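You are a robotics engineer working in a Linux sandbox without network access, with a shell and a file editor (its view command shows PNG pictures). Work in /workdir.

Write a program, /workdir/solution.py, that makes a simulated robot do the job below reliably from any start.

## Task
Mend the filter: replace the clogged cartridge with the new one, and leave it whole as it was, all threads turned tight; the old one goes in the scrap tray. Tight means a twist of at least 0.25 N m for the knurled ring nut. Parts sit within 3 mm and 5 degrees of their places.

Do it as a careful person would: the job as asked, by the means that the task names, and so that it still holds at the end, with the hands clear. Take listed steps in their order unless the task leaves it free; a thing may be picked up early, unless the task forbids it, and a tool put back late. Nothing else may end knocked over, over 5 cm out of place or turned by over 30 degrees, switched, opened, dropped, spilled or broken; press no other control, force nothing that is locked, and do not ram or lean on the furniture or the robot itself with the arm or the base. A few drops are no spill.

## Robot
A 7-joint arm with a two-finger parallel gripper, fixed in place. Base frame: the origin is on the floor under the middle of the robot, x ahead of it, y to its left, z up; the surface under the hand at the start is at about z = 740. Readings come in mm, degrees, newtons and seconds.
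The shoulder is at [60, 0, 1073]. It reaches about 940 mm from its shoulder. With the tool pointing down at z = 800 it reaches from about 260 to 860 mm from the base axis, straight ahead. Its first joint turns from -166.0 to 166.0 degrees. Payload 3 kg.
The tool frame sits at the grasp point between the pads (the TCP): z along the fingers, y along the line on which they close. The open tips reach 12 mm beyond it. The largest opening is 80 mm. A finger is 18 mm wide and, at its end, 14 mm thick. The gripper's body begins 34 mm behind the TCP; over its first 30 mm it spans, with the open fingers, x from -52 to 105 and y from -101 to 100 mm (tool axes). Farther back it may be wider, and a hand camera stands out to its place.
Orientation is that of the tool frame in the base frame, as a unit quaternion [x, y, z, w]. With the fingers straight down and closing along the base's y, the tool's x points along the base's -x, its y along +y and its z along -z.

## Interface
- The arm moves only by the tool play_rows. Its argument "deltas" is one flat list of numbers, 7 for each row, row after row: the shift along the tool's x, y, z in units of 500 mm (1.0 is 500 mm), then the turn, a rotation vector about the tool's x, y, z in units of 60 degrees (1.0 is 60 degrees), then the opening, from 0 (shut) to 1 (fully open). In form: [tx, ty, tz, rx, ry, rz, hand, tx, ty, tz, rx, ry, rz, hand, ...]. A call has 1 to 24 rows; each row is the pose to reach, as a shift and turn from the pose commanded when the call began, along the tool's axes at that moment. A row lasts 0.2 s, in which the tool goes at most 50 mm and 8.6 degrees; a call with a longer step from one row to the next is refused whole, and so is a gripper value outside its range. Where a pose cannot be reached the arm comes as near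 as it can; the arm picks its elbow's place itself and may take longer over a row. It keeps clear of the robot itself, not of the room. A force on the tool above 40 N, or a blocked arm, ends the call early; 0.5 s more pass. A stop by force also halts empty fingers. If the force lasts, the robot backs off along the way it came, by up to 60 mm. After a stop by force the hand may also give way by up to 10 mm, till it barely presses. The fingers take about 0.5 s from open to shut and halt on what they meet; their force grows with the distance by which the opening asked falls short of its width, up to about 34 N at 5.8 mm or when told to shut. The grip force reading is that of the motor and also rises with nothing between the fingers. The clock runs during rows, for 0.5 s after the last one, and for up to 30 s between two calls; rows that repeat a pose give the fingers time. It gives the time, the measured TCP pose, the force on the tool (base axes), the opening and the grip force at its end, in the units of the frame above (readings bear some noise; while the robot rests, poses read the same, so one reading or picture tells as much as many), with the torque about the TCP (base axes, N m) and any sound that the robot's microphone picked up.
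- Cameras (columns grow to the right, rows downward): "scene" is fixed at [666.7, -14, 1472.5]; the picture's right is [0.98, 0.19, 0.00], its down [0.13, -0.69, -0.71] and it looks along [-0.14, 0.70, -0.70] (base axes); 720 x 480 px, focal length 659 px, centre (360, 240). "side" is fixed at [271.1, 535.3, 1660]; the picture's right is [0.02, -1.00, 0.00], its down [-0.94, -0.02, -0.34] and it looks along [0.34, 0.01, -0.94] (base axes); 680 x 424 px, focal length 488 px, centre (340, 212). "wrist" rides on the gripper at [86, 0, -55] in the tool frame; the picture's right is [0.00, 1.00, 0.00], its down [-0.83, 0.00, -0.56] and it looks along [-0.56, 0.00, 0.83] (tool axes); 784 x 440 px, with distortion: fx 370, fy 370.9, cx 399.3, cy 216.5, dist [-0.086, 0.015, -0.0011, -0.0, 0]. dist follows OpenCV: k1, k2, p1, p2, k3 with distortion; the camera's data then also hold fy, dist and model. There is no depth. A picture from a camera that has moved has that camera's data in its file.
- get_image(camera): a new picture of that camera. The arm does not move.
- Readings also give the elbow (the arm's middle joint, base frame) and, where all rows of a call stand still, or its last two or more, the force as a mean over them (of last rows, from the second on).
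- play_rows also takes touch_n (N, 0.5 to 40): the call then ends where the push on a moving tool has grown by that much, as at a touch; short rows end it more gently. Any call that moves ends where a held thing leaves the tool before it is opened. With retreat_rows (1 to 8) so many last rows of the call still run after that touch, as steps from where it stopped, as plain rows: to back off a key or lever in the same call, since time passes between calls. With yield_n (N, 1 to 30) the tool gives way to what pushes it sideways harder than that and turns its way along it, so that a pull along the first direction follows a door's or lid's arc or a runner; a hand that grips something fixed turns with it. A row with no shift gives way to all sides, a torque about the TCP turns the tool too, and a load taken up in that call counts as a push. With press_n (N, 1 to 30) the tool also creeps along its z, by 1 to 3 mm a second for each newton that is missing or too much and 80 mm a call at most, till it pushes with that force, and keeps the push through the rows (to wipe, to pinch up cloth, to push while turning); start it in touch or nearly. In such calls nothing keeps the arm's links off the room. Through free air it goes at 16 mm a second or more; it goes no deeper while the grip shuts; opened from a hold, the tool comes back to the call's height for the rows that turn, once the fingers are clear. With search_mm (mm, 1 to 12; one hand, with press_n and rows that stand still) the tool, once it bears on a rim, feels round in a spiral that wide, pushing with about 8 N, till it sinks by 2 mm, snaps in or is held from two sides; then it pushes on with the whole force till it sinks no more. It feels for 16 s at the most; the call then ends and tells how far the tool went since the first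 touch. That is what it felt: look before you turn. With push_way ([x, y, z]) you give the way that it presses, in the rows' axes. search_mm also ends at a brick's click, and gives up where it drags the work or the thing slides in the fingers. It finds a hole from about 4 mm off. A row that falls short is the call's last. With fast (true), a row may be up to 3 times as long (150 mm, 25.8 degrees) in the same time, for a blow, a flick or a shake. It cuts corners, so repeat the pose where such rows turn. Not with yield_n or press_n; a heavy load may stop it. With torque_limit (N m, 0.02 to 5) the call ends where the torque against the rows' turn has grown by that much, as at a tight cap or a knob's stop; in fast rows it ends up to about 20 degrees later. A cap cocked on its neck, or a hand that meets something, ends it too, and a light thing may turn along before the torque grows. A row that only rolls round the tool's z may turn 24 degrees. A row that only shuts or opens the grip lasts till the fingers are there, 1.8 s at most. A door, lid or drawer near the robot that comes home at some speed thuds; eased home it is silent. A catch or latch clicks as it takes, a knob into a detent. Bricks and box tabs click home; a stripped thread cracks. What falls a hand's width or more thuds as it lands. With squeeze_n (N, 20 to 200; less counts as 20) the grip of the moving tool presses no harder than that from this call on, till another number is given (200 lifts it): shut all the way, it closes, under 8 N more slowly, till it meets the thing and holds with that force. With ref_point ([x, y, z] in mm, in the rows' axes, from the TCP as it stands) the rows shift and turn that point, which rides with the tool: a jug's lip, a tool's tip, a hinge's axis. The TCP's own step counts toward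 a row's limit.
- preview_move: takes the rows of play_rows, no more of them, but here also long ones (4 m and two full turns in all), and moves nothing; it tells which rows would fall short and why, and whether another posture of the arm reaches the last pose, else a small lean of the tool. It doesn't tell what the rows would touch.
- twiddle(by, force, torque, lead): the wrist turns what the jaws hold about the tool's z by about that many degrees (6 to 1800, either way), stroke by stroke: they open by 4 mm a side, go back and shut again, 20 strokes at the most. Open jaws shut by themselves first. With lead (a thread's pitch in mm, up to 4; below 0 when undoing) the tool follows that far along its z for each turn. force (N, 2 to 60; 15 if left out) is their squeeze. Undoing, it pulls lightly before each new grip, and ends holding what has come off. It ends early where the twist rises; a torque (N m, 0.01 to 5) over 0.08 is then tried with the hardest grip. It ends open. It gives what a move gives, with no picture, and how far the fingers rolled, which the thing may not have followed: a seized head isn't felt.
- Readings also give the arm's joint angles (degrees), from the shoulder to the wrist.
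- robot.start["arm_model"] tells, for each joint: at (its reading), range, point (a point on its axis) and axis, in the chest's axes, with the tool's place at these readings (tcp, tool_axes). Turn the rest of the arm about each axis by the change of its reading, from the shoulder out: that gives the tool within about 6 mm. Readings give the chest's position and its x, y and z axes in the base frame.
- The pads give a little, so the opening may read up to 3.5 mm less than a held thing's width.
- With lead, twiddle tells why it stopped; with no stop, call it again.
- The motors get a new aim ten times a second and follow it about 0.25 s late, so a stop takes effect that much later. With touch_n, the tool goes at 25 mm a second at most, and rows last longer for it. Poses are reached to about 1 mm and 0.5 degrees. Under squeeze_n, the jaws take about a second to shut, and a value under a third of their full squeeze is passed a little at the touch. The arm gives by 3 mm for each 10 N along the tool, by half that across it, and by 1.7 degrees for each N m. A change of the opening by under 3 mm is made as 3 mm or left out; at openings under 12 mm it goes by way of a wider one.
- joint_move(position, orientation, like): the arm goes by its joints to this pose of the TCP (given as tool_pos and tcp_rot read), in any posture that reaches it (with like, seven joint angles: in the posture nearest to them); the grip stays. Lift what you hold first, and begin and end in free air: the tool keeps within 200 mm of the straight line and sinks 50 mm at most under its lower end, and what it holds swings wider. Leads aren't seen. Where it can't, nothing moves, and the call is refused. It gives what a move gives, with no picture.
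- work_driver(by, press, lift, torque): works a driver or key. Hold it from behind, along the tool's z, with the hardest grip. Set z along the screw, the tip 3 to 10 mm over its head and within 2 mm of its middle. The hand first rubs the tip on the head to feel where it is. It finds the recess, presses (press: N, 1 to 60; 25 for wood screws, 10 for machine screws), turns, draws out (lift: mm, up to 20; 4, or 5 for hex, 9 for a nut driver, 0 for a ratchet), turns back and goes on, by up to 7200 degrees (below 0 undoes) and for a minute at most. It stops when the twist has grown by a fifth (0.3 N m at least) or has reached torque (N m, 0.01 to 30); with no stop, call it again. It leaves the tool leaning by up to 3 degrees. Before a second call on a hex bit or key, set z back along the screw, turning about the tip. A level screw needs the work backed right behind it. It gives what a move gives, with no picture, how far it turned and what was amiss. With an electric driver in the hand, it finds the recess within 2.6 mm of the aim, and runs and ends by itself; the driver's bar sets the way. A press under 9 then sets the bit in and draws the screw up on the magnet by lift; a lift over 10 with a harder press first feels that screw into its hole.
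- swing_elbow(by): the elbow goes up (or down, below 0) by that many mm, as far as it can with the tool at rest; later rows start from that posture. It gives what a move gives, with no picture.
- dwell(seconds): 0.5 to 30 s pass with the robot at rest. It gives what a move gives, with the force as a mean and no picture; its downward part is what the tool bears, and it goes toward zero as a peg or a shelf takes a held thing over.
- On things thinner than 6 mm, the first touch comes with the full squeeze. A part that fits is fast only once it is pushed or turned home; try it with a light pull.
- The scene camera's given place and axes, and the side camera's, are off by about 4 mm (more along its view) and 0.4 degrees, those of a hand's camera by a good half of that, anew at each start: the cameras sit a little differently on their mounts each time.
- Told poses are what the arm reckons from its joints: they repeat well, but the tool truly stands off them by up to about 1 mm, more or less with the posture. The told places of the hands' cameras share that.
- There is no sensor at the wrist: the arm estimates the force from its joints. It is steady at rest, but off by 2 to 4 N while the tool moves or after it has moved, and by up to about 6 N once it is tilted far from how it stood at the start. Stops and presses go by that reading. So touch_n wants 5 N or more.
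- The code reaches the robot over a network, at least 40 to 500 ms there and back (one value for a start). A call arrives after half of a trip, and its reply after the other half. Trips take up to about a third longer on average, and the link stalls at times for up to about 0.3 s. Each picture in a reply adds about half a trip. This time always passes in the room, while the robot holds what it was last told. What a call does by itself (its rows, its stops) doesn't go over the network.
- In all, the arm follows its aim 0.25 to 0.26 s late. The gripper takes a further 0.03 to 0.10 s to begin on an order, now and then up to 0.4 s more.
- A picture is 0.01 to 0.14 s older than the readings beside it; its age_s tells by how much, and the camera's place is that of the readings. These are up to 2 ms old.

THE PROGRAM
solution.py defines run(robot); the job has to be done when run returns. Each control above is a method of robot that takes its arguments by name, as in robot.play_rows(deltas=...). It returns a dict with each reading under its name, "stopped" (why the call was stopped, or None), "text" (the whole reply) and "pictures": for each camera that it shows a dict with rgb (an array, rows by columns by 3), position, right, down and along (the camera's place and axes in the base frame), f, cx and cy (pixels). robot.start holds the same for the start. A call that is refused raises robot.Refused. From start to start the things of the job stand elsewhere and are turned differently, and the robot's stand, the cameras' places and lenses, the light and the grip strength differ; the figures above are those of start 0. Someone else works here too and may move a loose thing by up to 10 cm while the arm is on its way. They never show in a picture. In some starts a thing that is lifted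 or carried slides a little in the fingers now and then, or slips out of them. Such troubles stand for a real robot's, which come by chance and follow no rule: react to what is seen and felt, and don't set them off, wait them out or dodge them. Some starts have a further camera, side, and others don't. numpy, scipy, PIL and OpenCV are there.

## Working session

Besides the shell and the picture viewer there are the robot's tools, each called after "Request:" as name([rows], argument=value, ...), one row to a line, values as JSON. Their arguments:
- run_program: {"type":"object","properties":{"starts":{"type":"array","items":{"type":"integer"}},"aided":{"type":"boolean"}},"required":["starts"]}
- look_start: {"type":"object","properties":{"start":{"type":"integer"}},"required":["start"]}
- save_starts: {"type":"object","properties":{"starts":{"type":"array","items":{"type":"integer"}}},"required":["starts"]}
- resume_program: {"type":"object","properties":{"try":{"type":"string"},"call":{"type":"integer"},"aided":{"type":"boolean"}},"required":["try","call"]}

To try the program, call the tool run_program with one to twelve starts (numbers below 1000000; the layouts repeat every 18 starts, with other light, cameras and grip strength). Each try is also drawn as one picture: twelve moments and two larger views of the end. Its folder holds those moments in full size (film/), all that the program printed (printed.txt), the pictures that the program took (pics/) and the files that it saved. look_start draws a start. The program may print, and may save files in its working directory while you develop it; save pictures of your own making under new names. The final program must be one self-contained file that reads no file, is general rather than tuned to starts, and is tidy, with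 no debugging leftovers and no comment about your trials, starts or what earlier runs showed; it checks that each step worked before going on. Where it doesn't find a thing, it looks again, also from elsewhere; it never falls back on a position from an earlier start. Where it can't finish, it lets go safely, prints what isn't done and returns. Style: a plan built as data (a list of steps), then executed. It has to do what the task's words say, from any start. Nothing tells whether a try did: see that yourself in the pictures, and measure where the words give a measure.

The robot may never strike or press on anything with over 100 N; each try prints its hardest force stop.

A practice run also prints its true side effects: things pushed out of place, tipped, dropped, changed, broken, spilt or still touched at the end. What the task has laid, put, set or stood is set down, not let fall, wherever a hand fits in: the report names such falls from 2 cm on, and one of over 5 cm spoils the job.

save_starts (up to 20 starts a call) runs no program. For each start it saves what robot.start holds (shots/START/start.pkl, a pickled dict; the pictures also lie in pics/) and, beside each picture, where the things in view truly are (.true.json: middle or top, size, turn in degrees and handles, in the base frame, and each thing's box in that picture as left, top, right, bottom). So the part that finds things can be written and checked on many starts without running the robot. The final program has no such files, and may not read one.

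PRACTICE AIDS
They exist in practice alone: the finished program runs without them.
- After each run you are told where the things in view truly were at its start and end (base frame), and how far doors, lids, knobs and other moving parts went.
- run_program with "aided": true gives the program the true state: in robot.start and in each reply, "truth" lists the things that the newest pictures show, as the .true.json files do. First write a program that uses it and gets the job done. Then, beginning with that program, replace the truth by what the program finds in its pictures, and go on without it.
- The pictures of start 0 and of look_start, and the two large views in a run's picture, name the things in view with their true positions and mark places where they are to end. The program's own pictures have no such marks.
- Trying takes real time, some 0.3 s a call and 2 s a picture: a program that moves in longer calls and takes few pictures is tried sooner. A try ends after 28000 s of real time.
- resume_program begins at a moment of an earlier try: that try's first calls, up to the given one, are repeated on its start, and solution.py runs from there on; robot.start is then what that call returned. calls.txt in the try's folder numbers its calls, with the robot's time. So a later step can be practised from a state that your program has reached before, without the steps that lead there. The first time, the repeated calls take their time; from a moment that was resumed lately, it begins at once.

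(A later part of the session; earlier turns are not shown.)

Request:
run_program(starts=[100,101,102,103,104,105,106,107,108,109,110,111], aided=true)

```text
start 100: the program ran to its end; ended at 876 s after 430 calls; force stops 0; side effects: none; picture: runs/019_start100/film.png
truly, at the start (base frame, mm): new cartridge middle [679.0, 233.0, 767.0], turned 116.0 degrees; filter dome middle [590.0, 250.0, 827.0], turned -90.0 degrees; knurled ring nut middle [590.0, 250.0, 793.0], turned -90.0 degrees; clogged cartridge middle [590.0, 250.0, 817.0], turned -90.0 degrees; oilf scrap top [592.0, 420.0, 744.0], turned -101.0 degrees
truly, at the end (base frame, mm): new cartridge middle [589.0, 250.0, 817.0], turned -158.0 degrees; filter dome middle [590.0, 249.0, 827.0], turned -81.0 degrees; knurled ring nut middle [590.0, 250.0, 793.0], turned -59.0 degrees; clogged cartridge middle [598.0, 425.0, 771.0], turned -107.0 degrees; oilf scrap top [592.0, 420.0, 744.0], turned -101.0 degrees; scrap tray middle [592.0, 420.0, 754.0], turned -101.0 degrees
Trouble while trying to fit the new cartridge: the fingers did not get hold of the new cartridge
TWIST [-0.16, -0.15, -0.19] [-0.06  0.06  0.07  0.07  0.06  0.05  0.13  0.1   0.12  0.15  0.15  0.21] 81
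TWIST [-0.08, -0.1, 0.07] [0.27 0.27 0.25 0.46 0.39 0.66 0.72] 28
TWIST [-0.12, -0.02, -0.05] [0.51 0.7 ] 26

start 101: the program ran to its end; ended at 941 s after 424 calls; force stops 0; side effects: none; picture: runs/019_start101/film.png
truly, at the start (base frame, mm): new cartridge middle [602.0, 274.0, 767.0], turned 145.0 degrees; filter dome middle [665.0, 382.0, 827.0], turned -45.0 degrees; knurled ring nut middle [665.0, 382.0, 793.0], turned -45.0 degrees; clogged cartridge middle [665.0, 382.0, 817.0], turned -45.0 degrees; oilf scrap top [515.0, 508.0, 744.0], turned -4.0 degrees
truly, at the end (base frame, mm): new cartridge middle [665.0, 382.0, 817.0], turned 146.0 degrees; filter dome middle [665.0, 382.0, 827.0], turned -36.0 degrees; knurled ring nut middle [665.0, 382.0, 793.0], turned 26.0 degrees; clogged cartridge middle [514.0, 513.0, 771.0], turned -14.0 degrees; oilf scrap top [515.0, 508.0, 744.0], turned -4.0 degrees; scrap tray middle [515.0, 508.0, 754.0], turned -4.0 degrees
TWIST [-0.33, -0.29, -0.33] [0.32 0.4  0.09 0.65 0.73] 59
TWIST [-0.31, -0.34, -0.39] [0.59 0.42 0.47 0.39 0.31 0.22 0.05 0.17 0.22 0.33 0.64 0.68] 43

start 102: the program ran to its end; ended at 884 s after 462 calls; force stops 0; side effects: none; picture: runs/019_start102/film.png
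truly, at the start (base frame, mm): new cartridge middle [683.0, 608.0, 767.0], turned -142.0 degrees; filter dome middle [559.0, 488.0, 827.0], turned -45.0 degrees; knurled ring nut middle [559.0, 488.0, 793.0], turned -45.0 degrees; clogged cartridge middle [559.0, 488.0, 817.0], turned -45.0 degrees; oilf scrap top [454.0, 628.0, 744.0], turned -40.0 degrees
truly, at the end (base frame, mm): new cartridge middle [559.0, 488.0, 817.0], turned -140.0 degrees; filter dome middle [559.0, 488.0, 827.0], turned -44.0 degrees; knurled ring nut middle [559.0, 488.0, 793.0], turned 11.0 degrees; clogged cartridge middle [457.0, 631.0, 771.0], turned -46.0 degrees; oilf scrap top [454.0, 628.0, 744.0], turned -40.0 degrees; scrap tray middle [454.0, 628.0, 754.0], turned -40.0 degrees
TWIST [0.1, -0.18, 0.0] [-0.14  0.09 -0.03 -0.04 -0.07  0.05  0.02  0.06 -0.    0.1   0.18  0.26] 542
TWIST [-0.02, -0.25, 0.03] [0.17 0.   0.04 0.22 0.42 0.13 0.17 0.08 0.14 0.24 0.27 0.09] 101
TWIST [-0.08, -0.18, -0.11] [ 0.04  0.1   0.04  0.01 -0.08 -0.01  0.06  0.12  0.02  0.14  0.21  0.26] 77
TWIST [-0.19, -0.28, -0.19] [ 0.07 -0.04  0.26  0.24  0.19  0.19  0.09  0.12  0.38  0.62  0.77] 42
TWIST [-0.24, -0.09, 0.02] [0.7  0.89] 40

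start 103: the program ran to its end; ended at 882 s after 400 calls; force stops 0; side effects: none; picture: runs/019_start103/film.png
truly, at the start (base frame, mm): new cartridge middle [603.0, 164.0, 767.0], turned -18.0 degrees; filter dome middle [594.0, 382.0, 827.0], turned -45.0 degrees; knurled ring nut middle [594.0, 382.0, 793.0], turned -45.0 degrees; clogged cartridge middle [594.0, 382.0, 817.0], turned -45.0 degrees; oilf scrap top [476.0, 562.0, 744.0], turned -9.0 degrees
truly, at the end (base frame, mm): new cartridge middle [594.0, 382.0, 817.0], turned -17.0 degrees; filter dome middle [594.0, 382.0, 827.0], turned -47.0 degrees; knurled ring nut middle [594.0, 382.0, 793.0], turned 20.0 degrees; clogged cartridge middle [452.0, 570.0, 771.0], turned -27.0 degrees; oilf scrap top [476.0, 562.0, 744.0], turned -9.0 degrees; scrap tray middle [476.0, 562.0, 754.0], turned -9.0 degrees
TWIST [0.08, 0.08, -0.04] [-0.19 -0.19 -0.05  0.1   0.09  0.18  0.14  0.09  0.14  0.15  0.24  0.05] 123
TWIST [-0.05, 0.03, -0.06] [0.63 0.66] 43
TWIST [0.0, 0.08, 0.2] [0.57 0.75] 41

start 104: the program ran to its end; ended at 815 s after 418 calls; force stops 0; side effects: none; picture: runs/019_start104/film.png
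truly, at the start (base frame, mm): new cartridge middle [818.0, 270.0, 767.0], turned 118.0 degrees; filter dome middle [665.0, 382.0, 827.0], turned -45.0 degrees; knurled ring nut middle [665.0, 382.0, 793.0], turned -45.0 degrees; clogged cartridge middle [665.0, 382.0, 817.0], turned -45.0 degrees; oilf scrap top [412.0, 497.0, 744.0], turned -10.0 degrees; scrap tray middle [412.0, 497.0, 754.0], turned -10.0 degrees
truly, at the end (base frame, mm): new cartridge middle [665.0, 382.0, 817.0], turned 94.0 degrees; filter dome middle [665.0, 382.0, 827.0], turned -60.0 degrees; knurled ring nut middle [665.0, 382.0, 793.0], turned -62.0 degrees; clogged cartridge middle [413.0, 501.0, 771.0], turned -22.0 degrees; oilf scrap top [412.0, 497.0, 744.0], turned -10.0 degrees; scrap tray middle [412.0, 497.0, 754.0], turned -10.0 degrees; leaflet middle [856.0, 520.0, 873.0], turned -29.0 degrees
TWIST [-0.67, -0.74, -0.71] [0.63 0.62] -6
TWIST [-0.67, -0.66, -0.54] [0.57 0.43 0.28 0.28 0.1  0.09 0.34 0.41 0.51 0.49] -20

start 105: the program ran to its end; ended at 871 s after 455 calls; force stops 0; side effects: none; picture: runs/019_start105/film.png
truly, at the start (base frame, mm): new cartridge middle [688.0, 402.0, 767.0], turned -92.0 degrees; filter dome middle [594.0, 523.0, 827.0], turned -45.0 degrees; knurled ring nut middle [594.0, 523.0, 793.0], turned -45.0 degrees; clogged cartridge middle [594.0, 523.0, 817.0], turned -45.0 degrees; oilf scrap top [491.0, 680.0, 744.0], turned -54.0 degrees
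truly, at the end (base frame, mm): new cartridge middle [594.0, 524.0, 817.0], turned -91.0 degrees; filter dome middle [594.0, 524.0, 827.0], turned -19.0 degrees; knurled ring nut middle [594.0, 523.0, 793.0], turned -23.0 degrees; clogged cartridge middle [492.0, 686.0, 771.0], turned 91.0 degrees; oilf scrap top [491.0, 680.0, 744.0], turned -54.0 degrees; scrap tray middle [491.0, 680.0, 754.0], turned -54.0 degrees
Trouble while trying to put the clogged cartridge in the scrap tray: the hand cannot get at the scrap tray
TWIST [0.43, 0.44, 0.41] [0.7 0.8] 28
TWIST [0.38, 0.11, 0.46] [0.78 0.7 ] 26

start 106: the program ran to its end; ended at 885 s after 427 calls; force stops 0; side effects: none; picture: runs/019_start106/film.png
truly, at the start (base frame, mm): new cartridge middle [678.0, 539.0, 767.0], turned -80.0 degrees; filter dome middle [665.0, 382.0, 827.0], turned -45.0 degrees; knurled ring nut middle [665.0, 382.0, 793.0], turned -45.0 degrees; clogged cartridge middle [665.0, 382.0, 817.0], turned -45.0 degrees; oilf scrap top [448.0, 552.0, 744.0], turned -66.0 degrees; scrap tray middle [448.0, 552.0, 754.0], turned -66.0 degrees
truly, at the end (base frame, mm): new cartridge middle [665.0, 382.0, 817.0], turned -79.0 degrees; filter dome middle [665.0, 382.0, 827.0], turned -45.0 degrees; knurled ring nut middle [665.0, 382.0, 793.0], turned -27.0 degrees; clogged cartridge middle [449.0, 553.0, 771.0], turned -53.0 degrees; oilf scrap top [448.0, 552.0, 744.0], turned -66.0 degrees; scrap tray middle [448.0, 552.0, 754.0], turned -66.0 degrees
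TWIST [-0.04, -0.04, 0.02] [ 0.02  0.02  0.05  0.21  0.1  -0.06  0.1   0.11  0.21  0.13  0.16  0.2 ] 158
TWIST [-0.2, -0.02, -0.04] [0.46 0.58] -15
TWIST [0.03, 0.09, 0.03] [0.84 0.85] -17

start 107: the program ran to its end; ended at 801 s after 426 calls; force stops 0; side effects: none; picture: runs/019_start107/film.png
truly, at the start (base frame, mm): new cartridge middle [742.0, 271.0, 767.0], turned -105.0 degrees; filter dome middle [629.0, 346.0, 827.0], turned -45.0 degrees; knurled ring nut middle [629.0, 346.0, 793.0], turned -45.0 degrees; clogged cartridge middle [629.0, 346.0, 817.0], turned -45.0 degrees; oilf scrap top [410.0, 462.0, 744.0], turned -55.0 degrees; scrap tray middle [410.0, 462.0, 754.0], turned -55.0 degrees
truly, at the end (base frame, mm): new cartridge middle [630.0, 347.0, 817.0], turned -97.0 degrees; filter dome middle [629.0, 347.0, 827.0], turned -47.0 degrees; knurled ring nut middle [629.0, 346.0, 793.0], turned -2.0 degrees; clogged cartridge middle [411.0, 462.0, 771.0], turned -39.0 degrees; oilf scrap top [410.0, 462.0, 744.0], turned -55.0 degrees; scrap tray middle [410.0, 462.0, 754.0], turned -55.0 degrees
Trouble while trying to fit the new cartridge: the new cartridge is no longer where it was
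TWIST [-0.07, -0.06, -0.03] [ 0.08  0.   -0.1  -0.11 -0.09 -0.05 -0.04 -0.07 -0.07 -0.18 -0.2  -0.19] 143
TWIST [-0.03, 0.04, 0.03] [0.46 0.62] 36
TWIST [0.02, -0.05, -0.14] [0.44 0.82 0.71] 32

start 108: the program ran to its end; ended at 978 s after 533 calls; force stops 0; side effects: none; picture: runs/019_start108/film.png
truly, at the start (base frame, mm): new cartridge middle [760.0, 477.0, 767.0], turned 65.0 degrees; filter dome middle [594.0, 523.0, 827.0], turned -45.0 degrees; knurled ring nut middle [594.0, 523.0, 793.0], turned -45.0 degrees; clogged cartridge middle [594.0, 523.0, 817.0], turned -45.0 degrees; oilf scrap top [424.0, 633.0, 744.0], turned -73.0 degrees; scrap tray middle [424.0, 633.0, 754.0], turned -73.0 degrees
truly, at the end (base frame, mm): new cartridge middle [594.0, 523.0, 817.0], turned 132.0 degrees; filter dome middle [594.0, 523.0, 827.0], turned -47.0 degrees; knurled ring nut middle [594.0, 523.0, 793.0], turned -22.0 degrees; clogged cartridge middle [426.0, 636.0, 771.0], turned -44.0 degrees; oilf scrap top [424.0, 633.0, 744.0], turned -73.0 degrees; scrap tray middle [424.0, 633.0, 754.0], turned -73.0 degrees
Trouble while trying to fit the new cartridge: stopped in row 2: the held thing left the tool; the commanded pose is now the measured one
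TWIST [0.09, 0.02, 0.0] [-0.07 -0.04 -0.01 -0.01  0.13  0.02  0.01 -0.13 -0.21 -0.15 -0.09  0.05] 134
TWIST [-0.11, -0.01, -0.03] [-0.05 -0.06 -0.07 -0.07 -0.06  0.04  0.07  0.07  0.23  0.08  0.07 -0.01] 108
TWIST [0.14, 0.01, 0.05] [0.81 0.9 ] 26
TWIST [-0.1, -0.06, 0.13] [0.56 0.63] 23

start 109: the program ran to its end; ended at 911 s after 477 calls; force stops 0; side effects: none; picture: runs/019_start109/film.png
truly, at the start (base frame, mm): new cartridge middle [539.0, -56.0, 767.0], turned 127.0 degrees; filter dome middle [640.0, -50.0, 827.0], turned -90.0 degrees; knurled ring nut middle [640.0, -50.0, 793.0], turned -90.0 degrees; clogged cartridge middle [640.0, -50.0, 817.0], turned -90.0 degrees; oilf scrap top [671.0, 145.0, 744.0], turned -66.0 degrees
truly, at the end (base frame, mm): new cartridge middle [641.0, -50.0, 817.0], turned 127.0 degrees; filter dome middle [641.0, -50.0, 827.0], turned -93.0 degrees; knurled ring nut middle [640.0, -50.0, 793.0], turned -43.0 degrees; clogged cartridge middle [675.0, 146.0, 771.0], turned -86.0 degrees; oilf scrap top [671.0, 145.0, 744.0], turned -66.0 degrees; scrap tray middle [671.0, 145.0, 754.0], turned -66.0 degrees
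Trouble while trying to turn the ring nut tight: the fingers did not get hold of the nut
TWIST [-0.69, -0.57, -0.6] [ 0.06  0.18  0.26  0.18  0.15  0.07 -0.08 -0.03 -0.03  0.    0.17  0.23] 107
TWIST [-0.65, -0.46, -0.66] [0.16 0.45 0.67 0.89] 46
TWIST [-0.48, -0.64, -0.72] [0.71 0.82] 44

start 110: the program ran to its end; ended at 901 s after 419 calls; force stops 0; side effects: none; picture: runs/019_start110/film.png
truly, at the start (base frame, mm): new cartridge middle [775.0, -322.0, 767.0], turned 144.0 degrees; filter dome middle [640.0, -150.0, 827.0], turned -90.0 degrees; knurled ring nut middle [640.0, -150.0, 793.0], turned -90.0 degrees; clogged cartridge middle [640.0, -150.0, 817.0], turned -90.0 degrees; oilf scrap top [579.0, 111.0, 744.0], turned -63.0 degrees; scrap tray middle [579.0, 111.0, 754.0], turned -63.0 degrees
truly, at the end (base frame, mm): new cartridge middle [640.0, -150.0, 817.0], turned 142.0 degrees; filter dome middle [640.0, -150.0, 827.0], turned -96.0 degrees; knurled ring nut middle [640.0, -150.0, 793.0], turned -37.0 degrees; clogged cartridge middle [587.0, 110.0, 771.0], turned -80.0 degrees; oilf scrap top [579.0, 111.0, 744.0], turned -63.0 degrees; scrap tray middle [579.0, 111.0, 754.0], turned -63.0 degrees
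TWIST [-0.06, -0.06, -0.03] [-0.05  0.08  0.11  0.12 -0.    0.24  0.09  0.13  0.03  0.09  0.08  0.05] 137
TWIST [-0.04, -0.04, 0.08] [0.71 0.55] 36
TWIST [-0.03, 0.03, 0.03] [0.27 0.35 0.64 0.74] 31

start 111: the program ran to its end; ended at 868 s after 424 calls; force stops 0; side effects: none; picture: runs/019_start111/film.png
truly, at the start (base frame, mm): new cartridge middle [682.0, 276.0, 767.0], turned 169.0 degrees; filter dome middle [594.0, 382.0, 827.0], turned -45.0 degrees; knurled ring nut middle [594.0, 382.0, 793.0], turned -45.0 degrees; clogged cartridge middle [594.0, 382.0, 817.0], turned -45.0 degrees; oilf scrap top [426.0, 487.0, 744.0], turned -40.0 degrees; scrap tray middle [426.0, 487.0, 754.0], turned -40.0 degrees
truly, at the end (base frame, mm): new cartridge middle [594.0, 382.0, 817.0], turned 170.0 degrees; filter dome middle [594.0, 382.0, 827.0], turned -42.0 degrees; knurled ring nut middle [594.0, 382.0, 793.0], turned 6.0 degrees; clogged cartridge middle [425.0, 497.0, 771.0], turned -41.0 degrees; oilf scrap top [426.0, 487.0, 744.0], turned -40.0 degrees; scrap tray middle [426.0, 487.0, 754.0], turned -40.0 degrees
Trouble while trying to put the dome and its nut back: stopped in row 3: the held thing left the tool; the commanded pose is now the measured one
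TWIST [-0.12, -0.01, -0.14] [0.6  0.47] 41
TWIST [-0.01, -0.11, -0.23] [0.73 0.85] 39
```

```bash
cd /workdir; cat tw.sh; for r in 101 104; do echo == $r; ./tw.sh 019_start$r 34; done
```

```text
#!/bin/bash
n=$(grep -n "TWIST" runs/$1/log.txt | tail -${3:-1} | head -1 | cut -d: -f1); sed -n "$((n-$2)),$((n+1))p" runs/$1/log.txt | python3 -c "
import sys,re
for l in sys.stdin:
    l=re.sub(r' ([NODT])\[[^\]]*\]/-?\d+/\d+','',l.rstrip()); l=re.sub(r'\[\"stopped.*',' STOP',l); l=re.sub(r\"\['stopped.*\",' STOP',l)
    print(l.replace(', ',',')[:250])
"
== 101
848.5 play [659.8,383.8,798.2,336.2,55.0] d [0.7,-0.2,-0.5] F [0.8,0.3,0.9] T [0.11,0.12,-0.15] w 72.1 g 0.1 q [72,57,-40,97,-52,25,-57]  R[665,382,794]/171/0
854.8 play [662.6,386.7,798.0,297.2,55.0] d [-0.1,-0.0,-0.4] F [0.7,-0.2,0.6] T [0.07,0.07,-0.45] w 59.1 g 23.2 q [62,69,-29,63,-24,72,-59] {'torque_limit': 0.35} R[665,382,794]/132/0
857.3 play [659.8,383.8,798.0,336.2,55.0] d [-0.6,-0.2,-0.1] F [0.9,0.9,-0.1] T [0.18,0.12,-0.35] w 72.1 g 0.0 q [72,57,-40,97,-52,25,-57]  R[665,382,794]/132/0
863.6 play [662.6,386.7,797.7,297.2,55.0] d [0.0,-0.1,-0.2] F [0.6,0.5,0.3] T [-0.01,0.04,-0.22] w 59.5 g 23.3 q [62,69,-29,63,-25,72,-59] {'torque_limit': 0.35} R[665,382,794]/93/0
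866.0 play [659.8,383.8,797.7,336.2,55.0] d [0.1,0.8,-0.1] F [1.1,0.6,0.2] T [0.15,0.12,-0.13] w 71.8 g 0.0 q [72,58,-40,97,-51,25,-57]  R[665,382,794]/93/0
872.1 play [662.6,386.7,797.5,297.2,55.0] d [0.0,-0.1,-0.2] F [-0.9,-0.2,-1.0] T [-0.03,0.02,-0.37] w 59.5 g 23.9 q [62,69,-29,63,-24,72,-59] {'torque_limit': 0.35} R[665,382,794]/54/0
874.5 play [659.8,383.8,797.5,336.2,55.0] d [0.1,0.4,0.4] F [1.6,0.8,0.5] T [0.11,0.31,-0.32] w 71.8 g 0.2 q [73,58,-40,97,-51,25,-57]  R[665,382,794]/54/0
880.3 play [662.6,386.7,797.3,297.2,55.0] d [-1.6,-0.1,0.2] F [2.2,1.4,-0.3] T [0.14,-0.24,-0.48] w 58.8 g 23.4 q [66,63,-31,78,-31,57,-60] {'torque_limit': 0.35} R[665,382,793]/28/0  STOP
882.6 play [659.8,383.8,797.4,336.2,55.0] d [-0.2,-0.3,0.1] F [2.6,0.4,0.4] T [0.08,0.33,-0.37] w 71.8 g 0.0 q [72,57,-39,97,-52,25,-56]  R[665,382,793]/28/0
883.9 play [660.0,384.1,797.4,333.2,55.0] d [0.0,0.6,-0.1] F [2.3,0.7,-1.0] T [0.07,0.11,-0.33] w 71.8 g 0.0 q [71,57,-38,95,-50,29,-58]  R[665,382,793]/28/0
885.1 play [660.1,384.4,797.4,330.2,55.0] d [-0.0,-0.3,-0.1] F [1.5,-0.2,1.0] T [0.11,0.14,-0.29] w 71.8 g 0.1 q [70,57,-37,94,-47,32,-58]  R[665,382,793]/28/0
886.4 play [660.3,384.6,797.4,327.2,55.0] d [0.4,-0.0,0.3] F [0.9,0.1,0.4] T [0.09,0.14,-0.33] w 71.8 g 0.1 q [69,57,-35,92,-45,36,-59]  R[665,382,793]/28/0
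888.8 play [660.4,384.8,797.4,325.7,55.0] d [0.1,-0.3,0.1] F [0.0,-0.2,1.0] T [-0.06,0.33,0.0] w 59.5 g 23.9 q [69,57,-35,92,-44,36,-59]  R[665,382,793]/27/0
890.0 play [660.5,384.9,797.3,324.2,55.0] d [0.6,-0.6,0.2] F [1.4,-1.3,1.2] T [0.18,0.11,0.08] w 59.5 g 24.2 q [69,58,-34,91,-43,38,-59]  R[665,382,793]/27/0
891.3 play [660.6,385.0,797.3,322.7,55.0] d [-0.1,-0.1,0.2] F [0.0,-2.4,2.2] T [-0.1,0.43,-0.23] w 59.5 g 24.3 q [69,58,-34,90,-42,40,-59]  R[665,382,793]/27/0
892.6 play [660.7,385.1,797.3,321.2,55.0] d [-0.5,0.3,-0.1] F [-1.7,-3.2,2.2] T [0.24,0.14,0.33] w 59.5 g 24.0 q [68,58,-33,89,-41,42,-59]  R[665,382,793]/27/0
893.8 play [660.7,385.2,797.3,320.4,55.0] d [-0.5,0.3,-0.0] F [-4.9,-3.9,2.9] T [0.1,0.31,0.41] w 59.5 g 23.8 q [68,58,-33,89,-41,42,-60]  R[665,382,793]/26/0
# TWIST [-0.33,-0.29,-0.33] [0.32 0.4  0.09 0.65 0.73] 59
895.8 play [660.2,384.5,797.3,329.2,55.0] d [-0.6,0.3,-0.3] F [1.3,-1.2,-0.7] T [0.16,0.06,-0.22] w 71.8 g 0.0 q [70,57,-36,94,-47,34,-58]  R[665,382,793]/26/0
897.1 play [660.3,384.7,797.3,326.2,55.0] d [-0.0,-0.1,0.2] F [0.8,0.6,-0.6] T [-0.01,0.04,-0.31] w 71.8 g 0.0 q [69,57,-35,92,-44,37,-59]  R[665,382,793]/26/0
898.3 play [660.5,385.0,797.3,323.2,55.0] d [-0.0,0.1,-0.1] F [1.2,0.7,-0.8] T [0.03,0.15,-0.34] w 71.8 g 0.2 q [68,58,-34,90,-42,40,-59]  R[665,382,793]/26/0
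899.6 play [660.7,385.2,797.3,320.2,55.0] d [-0.0,-0.1,-0.3] F [1.8,1.1,0.6] T [0.1,0.2,-0.39] w 71.8 g 0.1 q [68,59,-34,88,-39,43,-60]  R[665,382,793]/26/0
901.9 play [660.8,385.3,797.3,318.7,55.0] d [0.2,-0.3,-0.1] F [1.0,-1.2,0.8] T [0.36,0.0,0.24] w 59.8 g 23.9 q [68,59,-34,87,-38,44,-60]  R[665,382,793]/26/0
903.1 play [660.9,385.4,797.3,317.9,55.0] d [0.3,-0.5,-0.1] F [1.3,-1.2,0.2] T [0.25,-0.02,0.07] w 59.8 g 23.6 q [68,59,-33,86,-37,46,-60]  R[665,382,793]/26/0
904.4 play [661.0,385.5,797.3,316.4,55.0] d [0.8,-0.8,-0.0] F [0.3,-3.5,0.5] T [0.28,-0.03,0.12] w 59.5 g 23.4 q [68,60,-33,85,-36,47,-60]  R[665,382,793]/26/0
905.6 play [661.0,385.6,797.3,315.6,55.0] d [0.7,-0.8,-0.0] F [0.3,-4.0,1.5] T [0.05,0.26,0.04] w 59.5 g 24.0 q [67,60,-33,85,-36,48,-60]  R[665,382,793]/26/0
906.9 play [661.2,385.7,797.3,314.1,55.0] d [-0.2,-0.3,0.0] F [1.3,-3.1,0.9] T [0.44,-0.02,-0.04] w 59.5 g 23.5 q [67,61,-32,83,-35,50,-60]  R[665,382,793]/26/0
908.1 play [661.3,385.8,797.3,312.6,55.0] d [-0.4,0.4,-0.1] F [-1.6,-3.0,1.4] T [0.39,0.1,-0.13] w 59.5 g 22.9 q [67,61,-32,82,-34,52,-60]  R[665,382,793]/26/0
909.4 play [661.4,385.9,797.3,311.1,55.0] d [-0.8,0.9,-0.1] F [-2.1,-1.3,-0.3] T [0.16,0.0,-0.3] w 59.1 g 22.6 q [67,62,-32,80,-33,54,-60]  R[665,382,793]/26/0
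910.7 play [661.5,386.0,797.3,309.6,55.0] d [-1.0,1.2,-0.1] F [-3.9,-1.4,0.6] T [0.19,0.06,-0.18] w 59.1 g 21.5 q [66,62,-31,79,-32,55,-60]  R[665,382,793]/26/0
911.9 play [661.6,386.1,797.3,308.1,55.0] d [-0.9,1.2,-0.2] F [-3.9,-0.9,-0.2] T [0.26,-0.14,-0.13] w 58.8 g 21.2 q [66,63,-31,77,-31,58,-60]  R[665,382,793]/26/0
913.2 play [661.8,386.2,797.3,306.6,55.0] d [-0.7,0.7,-0.2] F [-4.8,-2.6,1.0] T [0.1,0.12,-0.02] w 58.8 g 21.4 q [65,63,-31,76,-30,59,-60]  R[665,382,793]/26/0
914.5 play [661.9,386.3,797.2,305.1,55.0] d [-0.6,0.4,-0.3] F [-5.6,-4.4,2.1] T [0.14,-0.01,0.29] w 58.8 g 21.7 q [65,64,-31,75,-30,60,-60]  R[665,382,793]/26/0
915.8 play [662.0,386.3,797.2,304.3,55.0] d [-0.5,0.2,-0.3] F [-4.3,-4.9,2.0] T [0.11,-0.11,0.33] w 58.8 g 21.7 q [65,64,-30,74,-29,61,-60]  R[665,382,793]/26/0
# TWIST [-0.31,-0.34,-0.39] [0.59 0.42 0.47 0.39 0.31 0.22 0.05 0.17 0.22 0.33 0.64 0.68] 43
917.5 play [662.6,386.7,797.2,297.2,55.0] d [0.4,0.6,0.6] F [0.6,0.5,0.6] T [0.21,0.12,-0.45] w 71.8 g 0.1 q [62,69,-29,63,-24,72,-59]  R[665,382,793]/26/0
== 104
723.6 play [662.2,387.8,798.2,297.3,55.0] d [0.4,-1.4,-0.5] F [5.1,-2.4,0.4] T [-0.74,0.18,-0.56] w 59.4 g 23.9 q [62,69,-29,63,-25,73,-59] {'torque_limit': 0.7} R[665,382,795]/149/0
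725.9 play [659.4,384.9,798.2,336.3,55.0] d [0.2,-0.0,-0.2] F [1.4,-0.6,0.1] T [-0.33,0.26,-0.5] w 72.5 g 0.1 q [72,57,-39,97,-51,26,-57]  R[665,382,795]/149/0
731.5 play [662.2,387.8,798.0,297.3,55.0] d [0.0,-0.7,0.1] F [1.5,0.4,1.6] T [-0.43,-0.22,-0.48] w 59.2 g 23.7 q [62,69,-29,63,-25,72,-59] {'torque_limit': 0.35} R[665,382,794]/110/0
733.9 play [659.4,384.9,798.0,336.3,55.0] d [0.4,-0.4,0.3] F [2.6,0.2,0.5] T [-0.4,0.07,-0.61] w 72.2 g 0.1 q [72,57,-40,97,-51,26,-57]  R[665,382,794]/110/0
740.9 play [662.2,387.8,797.7,297.3,55.0] d [0.1,-0.6,0.6] F [1.9,0.1,4.6] T [-0.45,-0.17,-0.58] w 59.6 g 23.7 q [62,69,-29,63,-24,72,-59] {'torque_limit': 0.35} R[665,382,794]/71/0
742.9 play [659.4,384.9,797.7,336.3,55.0] d [0.2,0.4,-0.0] F [2.1,0.1,-0.4] T [-0.46,0.02,-0.63] w 71.6 g 0.0 q [72,57,-40,97,-51,25,-57]  R[665,382,794]/71/0
750.3 play [662.2,387.8,797.5,297.3,55.0] d [0.2,-0.7,-0.0] F [1.6,-3.0,1.4] T [-0.42,0.08,-0.44] w 59.4 g 23.8 q [62,69,-29,63,-24,72,-59] {'torque_limit': 0.35} R[665,382,794]/32/0
752.5 play [659.4,384.9,797.5,336.3,55.0] d [-0.2,0.2,0.5] F [2.0,-0.6,-0.8] T [-0.47,0.08,-0.41] w 72.5 g 0.0 q [72,57,-40,97,-50,26,-58]  R[665,382,794]/32/0
758.2 play [662.2,387.8,797.3,297.3,55.0] d [-0.2,-0.6,0.4] F [2.1,-0.4,1.4] T [-0.32,-0.13,-0.69] w 59.2 g 23.3 q [62,69,-29,63,-24,72,-59] {'torque_limit': 0.35} R[665,382,794]/-7/0
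760.2 play [659.4,384.9,797.3,336.3,55.0] d [-0.1,0.3,0.0] F [1.6,0.3,0.6] T [-0.46,-0.01,-0.53] w 72.2 g 0.1 q [73,58,-40,97,-50,25,-58]  R[665,382,794]/-7/0
766.0 play [662.2,387.8,797.1,297.3,55.0] d [0.0,-0.4,0.0] F [2.4,-0.4,1.0] T [-0.43,-0.16,-0.64] w 59.2 g 23.4 q [62,69,-30,63,-24,72,-59] {'torque_limit': 0.35} R[665,382,794]/-46/0
768.2 play [659.4,384.9,797.1,336.3,55.0] d [0.5,-0.2,-0.7] F [2.5,-1.1,0.3] T [-0.55,0.15,-0.49] w 72.2 g 0.0 q [72,58,-40,97,-50,25,-58]  R[665,382,794]/-46/0
772.4 play [662.2,387.8,796.9,297.3,55.0] d [-2.8,-0.5,0.8] F [4.3,2.0,1.2] T [-0.58,0.1,-0.93] w 59.4 g 23.0 q [68,60,-33,85,-36,47,-60] {'torque_limit': 0.35} R[665,382,793]/-61/0  STOP
774.3 play [659.4,384.9,797.0,336.3,55.0] d [0.4,-0.0,-0.6] F [2.3,0.3,0.2] T [-0.64,0.23,-0.53] w 72.5 g 0.0 q [72,57,-40,97,-52,25,-57]  R[665,382,793]/-61/0
775.3 play [659.5,385.2,797.0,333.3,55.0] d [-0.4,-0.1,-0.5] F [2.8,-0.5,0.0] T [-0.52,0.19,-0.67] w 72.5 g 0.1 q [71,57,-38,96,-49,28,-58]  R[665,382,793]/-61/0
776.3 play [659.7,385.5,797.0,330.3,55.0] d [0.2,-0.5,0.1] F [2.0,-0.7,0.3] T [-0.28,0.18,-0.74] w 72.5 g 0.0 q [70,57,-37,94,-47,32,-59]  R[665,382,793]/-61/0
777.3 play [659.9,385.7,797.0,327.3,55.0] d [0.4,-0.5,0.2] F [1.7,0.6,0.0] T [-0.52,0.0,-0.71] w 72.5 g 0.1 q [70,57,-36,93,-44,35,-59]  R[665,382,793]/-61/0
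779.3 play [659.9,385.9,797.0,325.8,55.0] d [0.3,-0.5,0.1] F [-0.1,-0.7,0.8] T [-0.51,-0.09,-0.08] w 59.4 g 23.6 q [70,57,-35,92,-44,36,-59]  R[665,382,793]/-61/0
780.3 play [660.0,385.9,797.0,325.0,55.0] d [-0.3,-0.2,0.0] F [-0.7,-0.8,-0.2] T [-0.59,-0.05,-0.09] w 59.6 g 22.9 q [69,58,-35,92,-43,37,-59]  R[665,382,793]/-61/0
# TWIST [-0.67,-0.74,-0.71] [0.63 0.62] -6
781.7 play [659.7,385.6,797.0,329.3,55.0] d [-0.3,0.3,-0.2] F [2.2,0.0,0.7] T [-0.44,0.17,-0.66] w 71.4 g 0.1 q [70,57,-36,93,-46,33,-59]  R[665,382,793]/-61/0
782.7 play [659.9,385.8,797.0,326.3,55.0] d [0.3,-0.7,0.0] F [2.2,-0.4,-0.7] T [-0.31,-0.08,-0.67] w 71.4 g 0.1 q [69,57,-35,92,-44,36,-59]  R[665,382,793]/-61/0
783.7 play [660.1,386.1,797.0,323.3,55.0] d [0.1,-0.1,-0.1] F [1.7,0.9,-0.1] T [-0.48,-0.04,-0.66] w 71.4 g 0.0 q [69,58,-34,90,-42,40,-60]  R[665,382,793]/-61/0
784.7 play [660.3,386.3,797.0,320.3,55.0] d [0.6,0.1,0.0] F [2.3,-0.5,-0.4] T [-0.37,-0.02,-0.54] w 71.4 g 0.1 q [68,59,-33,88,-39,44,-60]  R[665,382,793]/-61/0
786.7 play [660.4,386.5,797.0,318.8,55.0] d [0.3,-0.6,-0.2] F [1.4,-2.6,0.3] T [-0.34,0.08,-0.05] w 59.6 g 23.8 q [68,59,-33,88,-39,44,-60]  R[665,382,793]/-61/0
787.7 play [660.4,386.5,797.0,318.0,55.0] d [0.8,-0.8,0.1] F [2.0,-4.2,1.5] T [-0.08,-0.08,-0.19] w 59.6 g 23.7 q [68,59,-33,86,-38,45,-60]  R[665,382,793]/-61/0
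788.7 play [660.6,386.6,796.9,316.5,55.0] d [1.0,-1.1,0.3] F [2.1,-4.0,2.0] T [-0.22,0.07,-0.34] w 59.6 g 23.3 q [67,60,-32,85,-37,47,-60]  R[665,382,793]/-61/0
789.7 play [660.7,386.7,796.9,315.0,55.0] d [0.4,-0.6,0.2] F [1.1,-3.1,0.6] T [-0.22,-0.12,-0.34] w 59.4 g 22.7 q [67,60,-32,84,-36,49,-60]  R[665,382,793]/-61/0
790.7 play [660.8,386.9,796.9,313.5,55.0] d [-0.2,-0.1,-0.0] F [0.6,-1.3,1.6] T [-0.18,-0.09,-0.52] w 59.2 g 22.5 q [67,60,-32,83,-35,51,-60]  R[665,382,793]/-61/0
791.7 play [660.9,387.0,796.9,312.0,55.0] d [-0.6,0.5,0.1] F [-2.8,-2.0,0.4] T [-0.23,-0.22,-0.53] w 59.0 g 22.2 q [66,61,-31,81,-34,53,-60]  R[665,382,793]/-61/0
792.7 play [661.0,387.1,796.9,310.5,55.0] d [-1.1,0.9,0.2] F [-3.9,-1.0,0.3] T [-0.31,-0.24,-0.28] w 58.8 g 21.6 q [66,62,-31,80,-33,54,-60]  R[665,382,793]/-61/0
793.7 play [661.1,387.2,796.9,309.0,55.0] d [-0.5,0.3,0.1] F [-3.1,-3.1,0.4] T [-0.37,-0.16,-0.21] w 58.8 g 21.5 q [66,62,-31,79,-32,56,-59]  R[665,382,793]/-61/0
794.7 play [661.3,387.3,796.9,307.5,55.0] d [-0.2,-0.3,0.0] F [-2.5,-3.3,1.7] T [-0.5,-0.08,-0.11] w 58.8 g 21.2 q [65,63,-30,77,-31,58,-60]  R[665,382,793]/-62/0
795.7 play [661.3,387.3,796.9,306.7,55.0] d [-0.2,-0.4,-0.1] F [-2.8,-2.8,1.6] T [-0.63,0.06,-0.13] w 58.8 g 21.4 q [65,63,-30,77,-31,58,-60]  R[665,382,793]/-62/0
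# TWIST [-0.67,-0.66,-0.54] [0.57 0.43 0.28 0.28 0.1  0.09 0.34 0.41 0.51 0.49] -20
797.4 play [662.2,387.8,796.9,297.3,55.0] d [0.6,-0.5,-0.3] F [3.0,0.0,0.8] T [-0.51,-0.02,-0.57] w 71.8 g 0.1 q [62,68,-29,64,-25,71,-59]  R[665,382,793]/-62/0
```

```bash
cd /workdir; for r in 100 105 107 108 109 111; do echo "== $r"; grep -nE "^# (step|trouble|DROP|take|aside|put|hole|finder leaning|still|lowered|SEARCHED|top|no way)" runs/019_start$r/log.txt | cut -c1-130 | tail -n +6; done
```

```text
== 100
178:# step set the dome and its nut aside
179:# take dome [589.6 250.6 843.5 205.3   0. ] 4.0 42.0
187:# aside [4.599e+02 2.497e+02 7.935e+02 2.120e+02 4.000e-01]
190:# put dome dz -0.2
199:# finder leaning 0.97 [460.2 249.9 782. ] [0. 0. 1.]
205:# step put the clogged cartridge in the scrap tray
210:# take old [589.6 250.6 830.5 205.3   0. ] 4.0 30.0
224:# put old dz 0.3
233:# finder leaning 1.14 [599.2 424.  772. ] [0.01 0.02 1.  ]
240:# step fit the new cartridge
247:# finder leaning 1.48 [678.  233.5 773.6] [-0.02 -0.05  1.  ]
255:# still 0.69
261:# trouble the fingers did not get hold of the new cartridge
265:# step fit the new cartridge
272:# finder leaning 1.55 [684.7 303.5 770.6] [-0.06 -0.03  1.  ]
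278:# finder leaning 1.49 [683.9 304.9 771. ] [-0.03 -0.02  1.  ]
286:# still 0.6
303:# lowered new dz 0.1
311:# top new -0.1
312:# step put the dome and its nut back
319:# finder leaning 0.96 [459.7 250.  782.8] [-0.02 -0.    1.  ]
326:# still 0.15
347:# lowered dome dz 0.8
355:# top dome -0.1
356:# step keep room for the hand beside the filter
357:# step turn the ring nut tight
466:# step make sure that the clogged cartridge is in the scrap tray
473:# finder leaning 1.13 [597.9 423.8 772.8] [-0.03  0.02  1.  ]
478:# step take the hand clear
== 105
190:# step set the dome and its nut aside
191:# take dome [593.8 523.3 843.5 224.4   0. ] 4.0 42.0
200:# aside [499.8 433.4 794.  224.6  -0. ]
203:# put dome dz -0.0
213:# finder leaning 1.10 [500.3 434.3 783.5] [ 0.02 -0.01  1.  ]
219:# step put the clogged cartridge in the scrap tray
224:# take old [593.8 523.3 830.5 149.4  25. ] 4.0 30.0
232:# no way [493. 687. 834. 373.  25.]
233:# no way [493. 687. 834. 418.  25.]
234:# no way [483. 681. 834. 388.  25.]
235:# no way [503. 694. 834. 387.  25.]
236:# no way [481. 706. 834. 434.  25.]
237:# no way [505. 669. 834. 356.  25.]
238:# no way [485. 684. 832. 418.   7.]
239:# no way [496. 666. 832. 432.   7.]
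240:# no way [489. 686. 833. 373.  43.]
241:# no way [489. 687. 833. 358.  43.]
242:# no way [480. 679. 833. 388.  43.]
243:# no way [500. 692. 833. 387.  43.]
244:# no way [477. 706. 833. 359.  43.]
245:# no way [501. 669. 833. 356.  43.]
246:# trouble the hand cannot get at the scrap tray
247:# aside [431.3 541.1 780.5 145.5  25. ]
250:# put old dz 0.3
254:# step put the clogged cartridge in the scrap tray
261:# finder leaning 1.49 [432.4 540.2 768.8] [-0.03  0.01  1.  ]
272:# take old [432.  540.2 780.5 235.5  25. ] 4.0 30.0
275:# still 0.7
289:# put old dz 0.2
298:# finder leaning 1.62 [491.8 685.1 772. ] [-0.05 -0.04  1.  ]
305:# step fit the new cartridge
312:# finder leaning 1.53 [688.3 403.4 769.5] [-0.01 -0.03  1.  ]
320:# still 0.62
337:# lowered new dz 0.0
345:# top new -0.1
346:# step put the dome and its nut back
353:# finder leaning 1.10 [500.  434.8 782.8] [ 0.02 -0.    1.  ]
360:# still 0.29
381:# lowered dome dz 0.4
389:# top dome -0.2
390:# step keep room for the hand beside the filter
391:# step turn the ring nut tight
478:# step make sure that the clogged cartridge is in the scrap tray
485:# finder leaning 1.61 [491.5 685.1 772. ] [-0.   -0.03  1.  ]
490:# step take the hand clear
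== 107
179:# step set the dome and its nut aside
180:# take dome [629.6 346.4 843.9 211.3   0. ] 4.0 42.0
188:# aside [ 5.380e+02  2.547e+02  7.943e+02  2.081e+02 -1.000e-01]
191:# put dome dz -0.2
201:# finder leaning 1.19 [538.7 255.9 780.9] [0.01 0.01 1.  ]
207:# step put the clogged cartridge in the scrap tray
212:# take old [629.6 346.4 830.9 211.3   0. ] 4.0 30.0
226:# put old dz -0.4
235:# finder leaning 1.41 [412.2 462.6 771.3] [-0.03 -0.    1.  ]
242:# step fit the new cartridge
249:# finder leaning 1.58 [742.5 270.3 772.2] [-0.05 -0.05  1.  ]
257:# still -0.12
259:# trouble the new cartridge is no longer where it was
263:# step fit the new cartridge
270:# finder leaning 1.58 [746.2 348.4 770.3] [-0.04 -0.03  1.  ]
276:# finder leaning 1.56 [745.7 348.9 769.9] [-0.04 -0.03  1.  ]
284:# still 0.65
301:# lowered new dz 0.1
309:# top new -0.2
310:# step put the dome and its nut back
317:# finder leaning 1.18 [539.  255.4 781.6] [ 0.03 -0.    1.  ]
324:# still 0.52
345:# lowered dome dz 0.7
354:# top dome 0.1
355:# step keep room for the hand beside the filter
356:# step turn the ring nut tight
461:# step make sure that the clogged cartridge is in the scrap tray
468:# finder leaning 1.42 [411.8 462.9 771.6] [-0.03 -0.    1.  ]
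473:# step take the hand clear
== 108
179:# step set the dome and its nut aside
180:# take dome [593.7 523.5 843.4 224.4   0. ] 4.0 42.0
189:# aside [5.017e+02 4.315e+02 7.933e+02 2.243e+02 1.000e-01]
192:# put dome dz -0.2
202:# finder leaning 1.13 [504.2 434.1 780.8] [0.06 0.03 1.  ]
208:# step put the clogged cartridge in the scrap tray
213:# take old [593.7 523.5 830.4 224.4   0. ] 4.0 30.0
227:# put old dz 0.2
236:# finder leaning 1.38 [427.7 636.8 771.5] [-0.05 -0.02  1.  ]
243:# step fit the new cartridge
250:# finder leaning 1.58 [759.9 476.7 767.9] [-0.07 -0.02  1.  ]
256:# take new [759.5 477.1 780.4 214.3 -31. ] 4.0 30.0
259:# still 0.79
267:# aside [625.2 343.  780.2 211.2 -30.9]
270:# put new dz 0.0
279:# finder leaning 1.54 [626.8 343.  768.3] [-0.07 -0.01  1.  ]
287:# still 0.7
298:# trouble stopped in row 2: the held thing left the tool; the commanded pose is now the measured one
302:# step fit the new cartridge
309:# finder leaning 1.61 [644.7 411.1 754.6] [-0.16 -0.98  0.1 ]
315:# finder leaning 1.57 [645.7 412.8 751.3] [-0.05 -1.   -0.03]
323:# hole [0.09956783 0.74402144]
324:# take new [644.2 410.1 762.4 264.    0. ] 1.5 30.0
327:# still 0.72
335:# aside [643.2 325.5 761.8 299.2   0. ]
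338:# put new dz 0.2
347:# finder leaning 1.57 [643.2 327.4 754.3] [ 0.45 -0.89  0.09]
355:# hole [0.03877205 0.70025949]
356:# no way [637. 338. 828. 119. -31.]
357:# no way [637. 338. 832. 119. -31.]
358:# take new [636.8 338.3 758.4 299.   47. ] 1.5 30.0
361:# still 0.87
369:# aside [627.2 340.4 780.2 301.2 -43.1]
372:# put new dz 1.5
382:# finder leaning 1.56 [626.  344.1 768.3] [-0.05 -0.01  1.  ]
390:# still 0.67
407:# lowered new dz -0.1
415:# top new -0.4
416:# step put the dome and its nut back
423:# finder leaning 1.13 [503.5 434.4 780. ] [0.03 0.05 1.  ]
430:# still 0.41
451:# lowered dome dz 4.6
459:# top dome -0.2
460:# step keep room for the hand beside the filter
461:# step turn the ring nut tight
584:# step make sure that the clogged cartridge is in the scrap tray
591:# finder leaning 1.38 [427.3 636.6 771.9] [0. 0. 1.]
596:# step take the hand clear
== 109
96:# take new [539.1 -56.1 780.5 173.3   0. ] 4.0 30.0
99:# still 0.73
107:# aside [510.3 -51.  780.  173.5   0. ]
110:# put new dz -0.1
114:# step undo the ring nut
240:# step set the dome and its nut aside
241:# take dome [640.1 -49.8 843.5 175.1   0. ] 4.0 42.0
249:# aside [5.340e+02 7.430e+01 7.932e+02 1.739e+02 3.000e-01]
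252:# put dome dz -0.1
261:# finder leaning 1.19 [534.1  74.1 779.8] [ 0. -0.  1.]
267:# step put the clogged cartridge in the scrap tray
272:# take old [640.1 -49.8 830.5 175.1   0. ] 4.0 30.0
286:# put old dz -0.1
295:# finder leaning 1.26 [677.4 145.8 770.5] [-0.07  0.02  1.  ]
302:# step fit the new cartridge
309:# finder leaning 1.57 [510.8 -50.9 771. ] [-0.05  0.01  1.  ]
317:# still 0.74
332:# lowered new dz 0.0
341:# top new 0.0
342:# step put the dome and its nut back
349:# finder leaning 1.18 [535.7  74.1 778.6] [ 0.05 -0.01  1.  ]
356:# still 0.47
377:# lowered dome dz 0.8
386:# top dome 0.0
387:# step keep room for the hand beside the filter
388:# step turn the ring nut tight
431:# trouble the fingers did not get hold of the nut
436:# step turn the ring nut tight
515:# step make sure that the clogged cartridge is in the scrap tray
522:# finder leaning 1.19 [676.6 145.7 770.5] [-0.05  0.01  1.  ]
527:# step take the hand clear
== 111
190:# step set the dome and its nut aside
191:# take dome [593.3 382.6 843.7 215.6   0. ] 4.0 42.0
199:# aside [500.7 290.2 794.  213.3   0. ]
202:# put dome dz 0.1
212:# finder leaning 1.16 [502.  292.  781.8] [0.01 0.03 1.  ]
218:# step put the clogged cartridge in the scrap tray
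223:# take old [593.3 382.6 830.7 215.6   0. ] 4.0 30.0
237:# put old dz -0.2
247:# finder leaning 1.37 [426.1 498.4 771.4] [-0.03 -0.01  1.  ]
254:# step fit the new cartridge
261:# finder leaning 1.55 [682.1 277.2 772.3] [-0.05 -0.04  1.  ]
269:# still 0.67
286:# lowered new dz 0.1
294:# top new -0.3
295:# step put the dome and its nut back
302:# finder leaning 1.16 [502.  291.9 781.4] [0.01 0.03 1.  ]
309:# still 0.51
320:# trouble stopped in row 3: the held thing left the tool; the commanded pose is now the measured one
325:# step put the dome and its nut back
332:# finder leaning 1.16 [503.7 291.8 781.4] [0.03 0.02 1.  ]
339:# still 0.5
360:# lowered dome dz 0.2
369:# top dome -0.5
370:# step keep room for the hand beside the filter
371:# step turn the ring nut tight
458:# step make sure that the clogged cartridge is in the scrap tray
465:# finder leaning 1.36 [425.9 498.6 772.2] [-0.03 -0.01  1.  ]
470:# step take the hand clear
```

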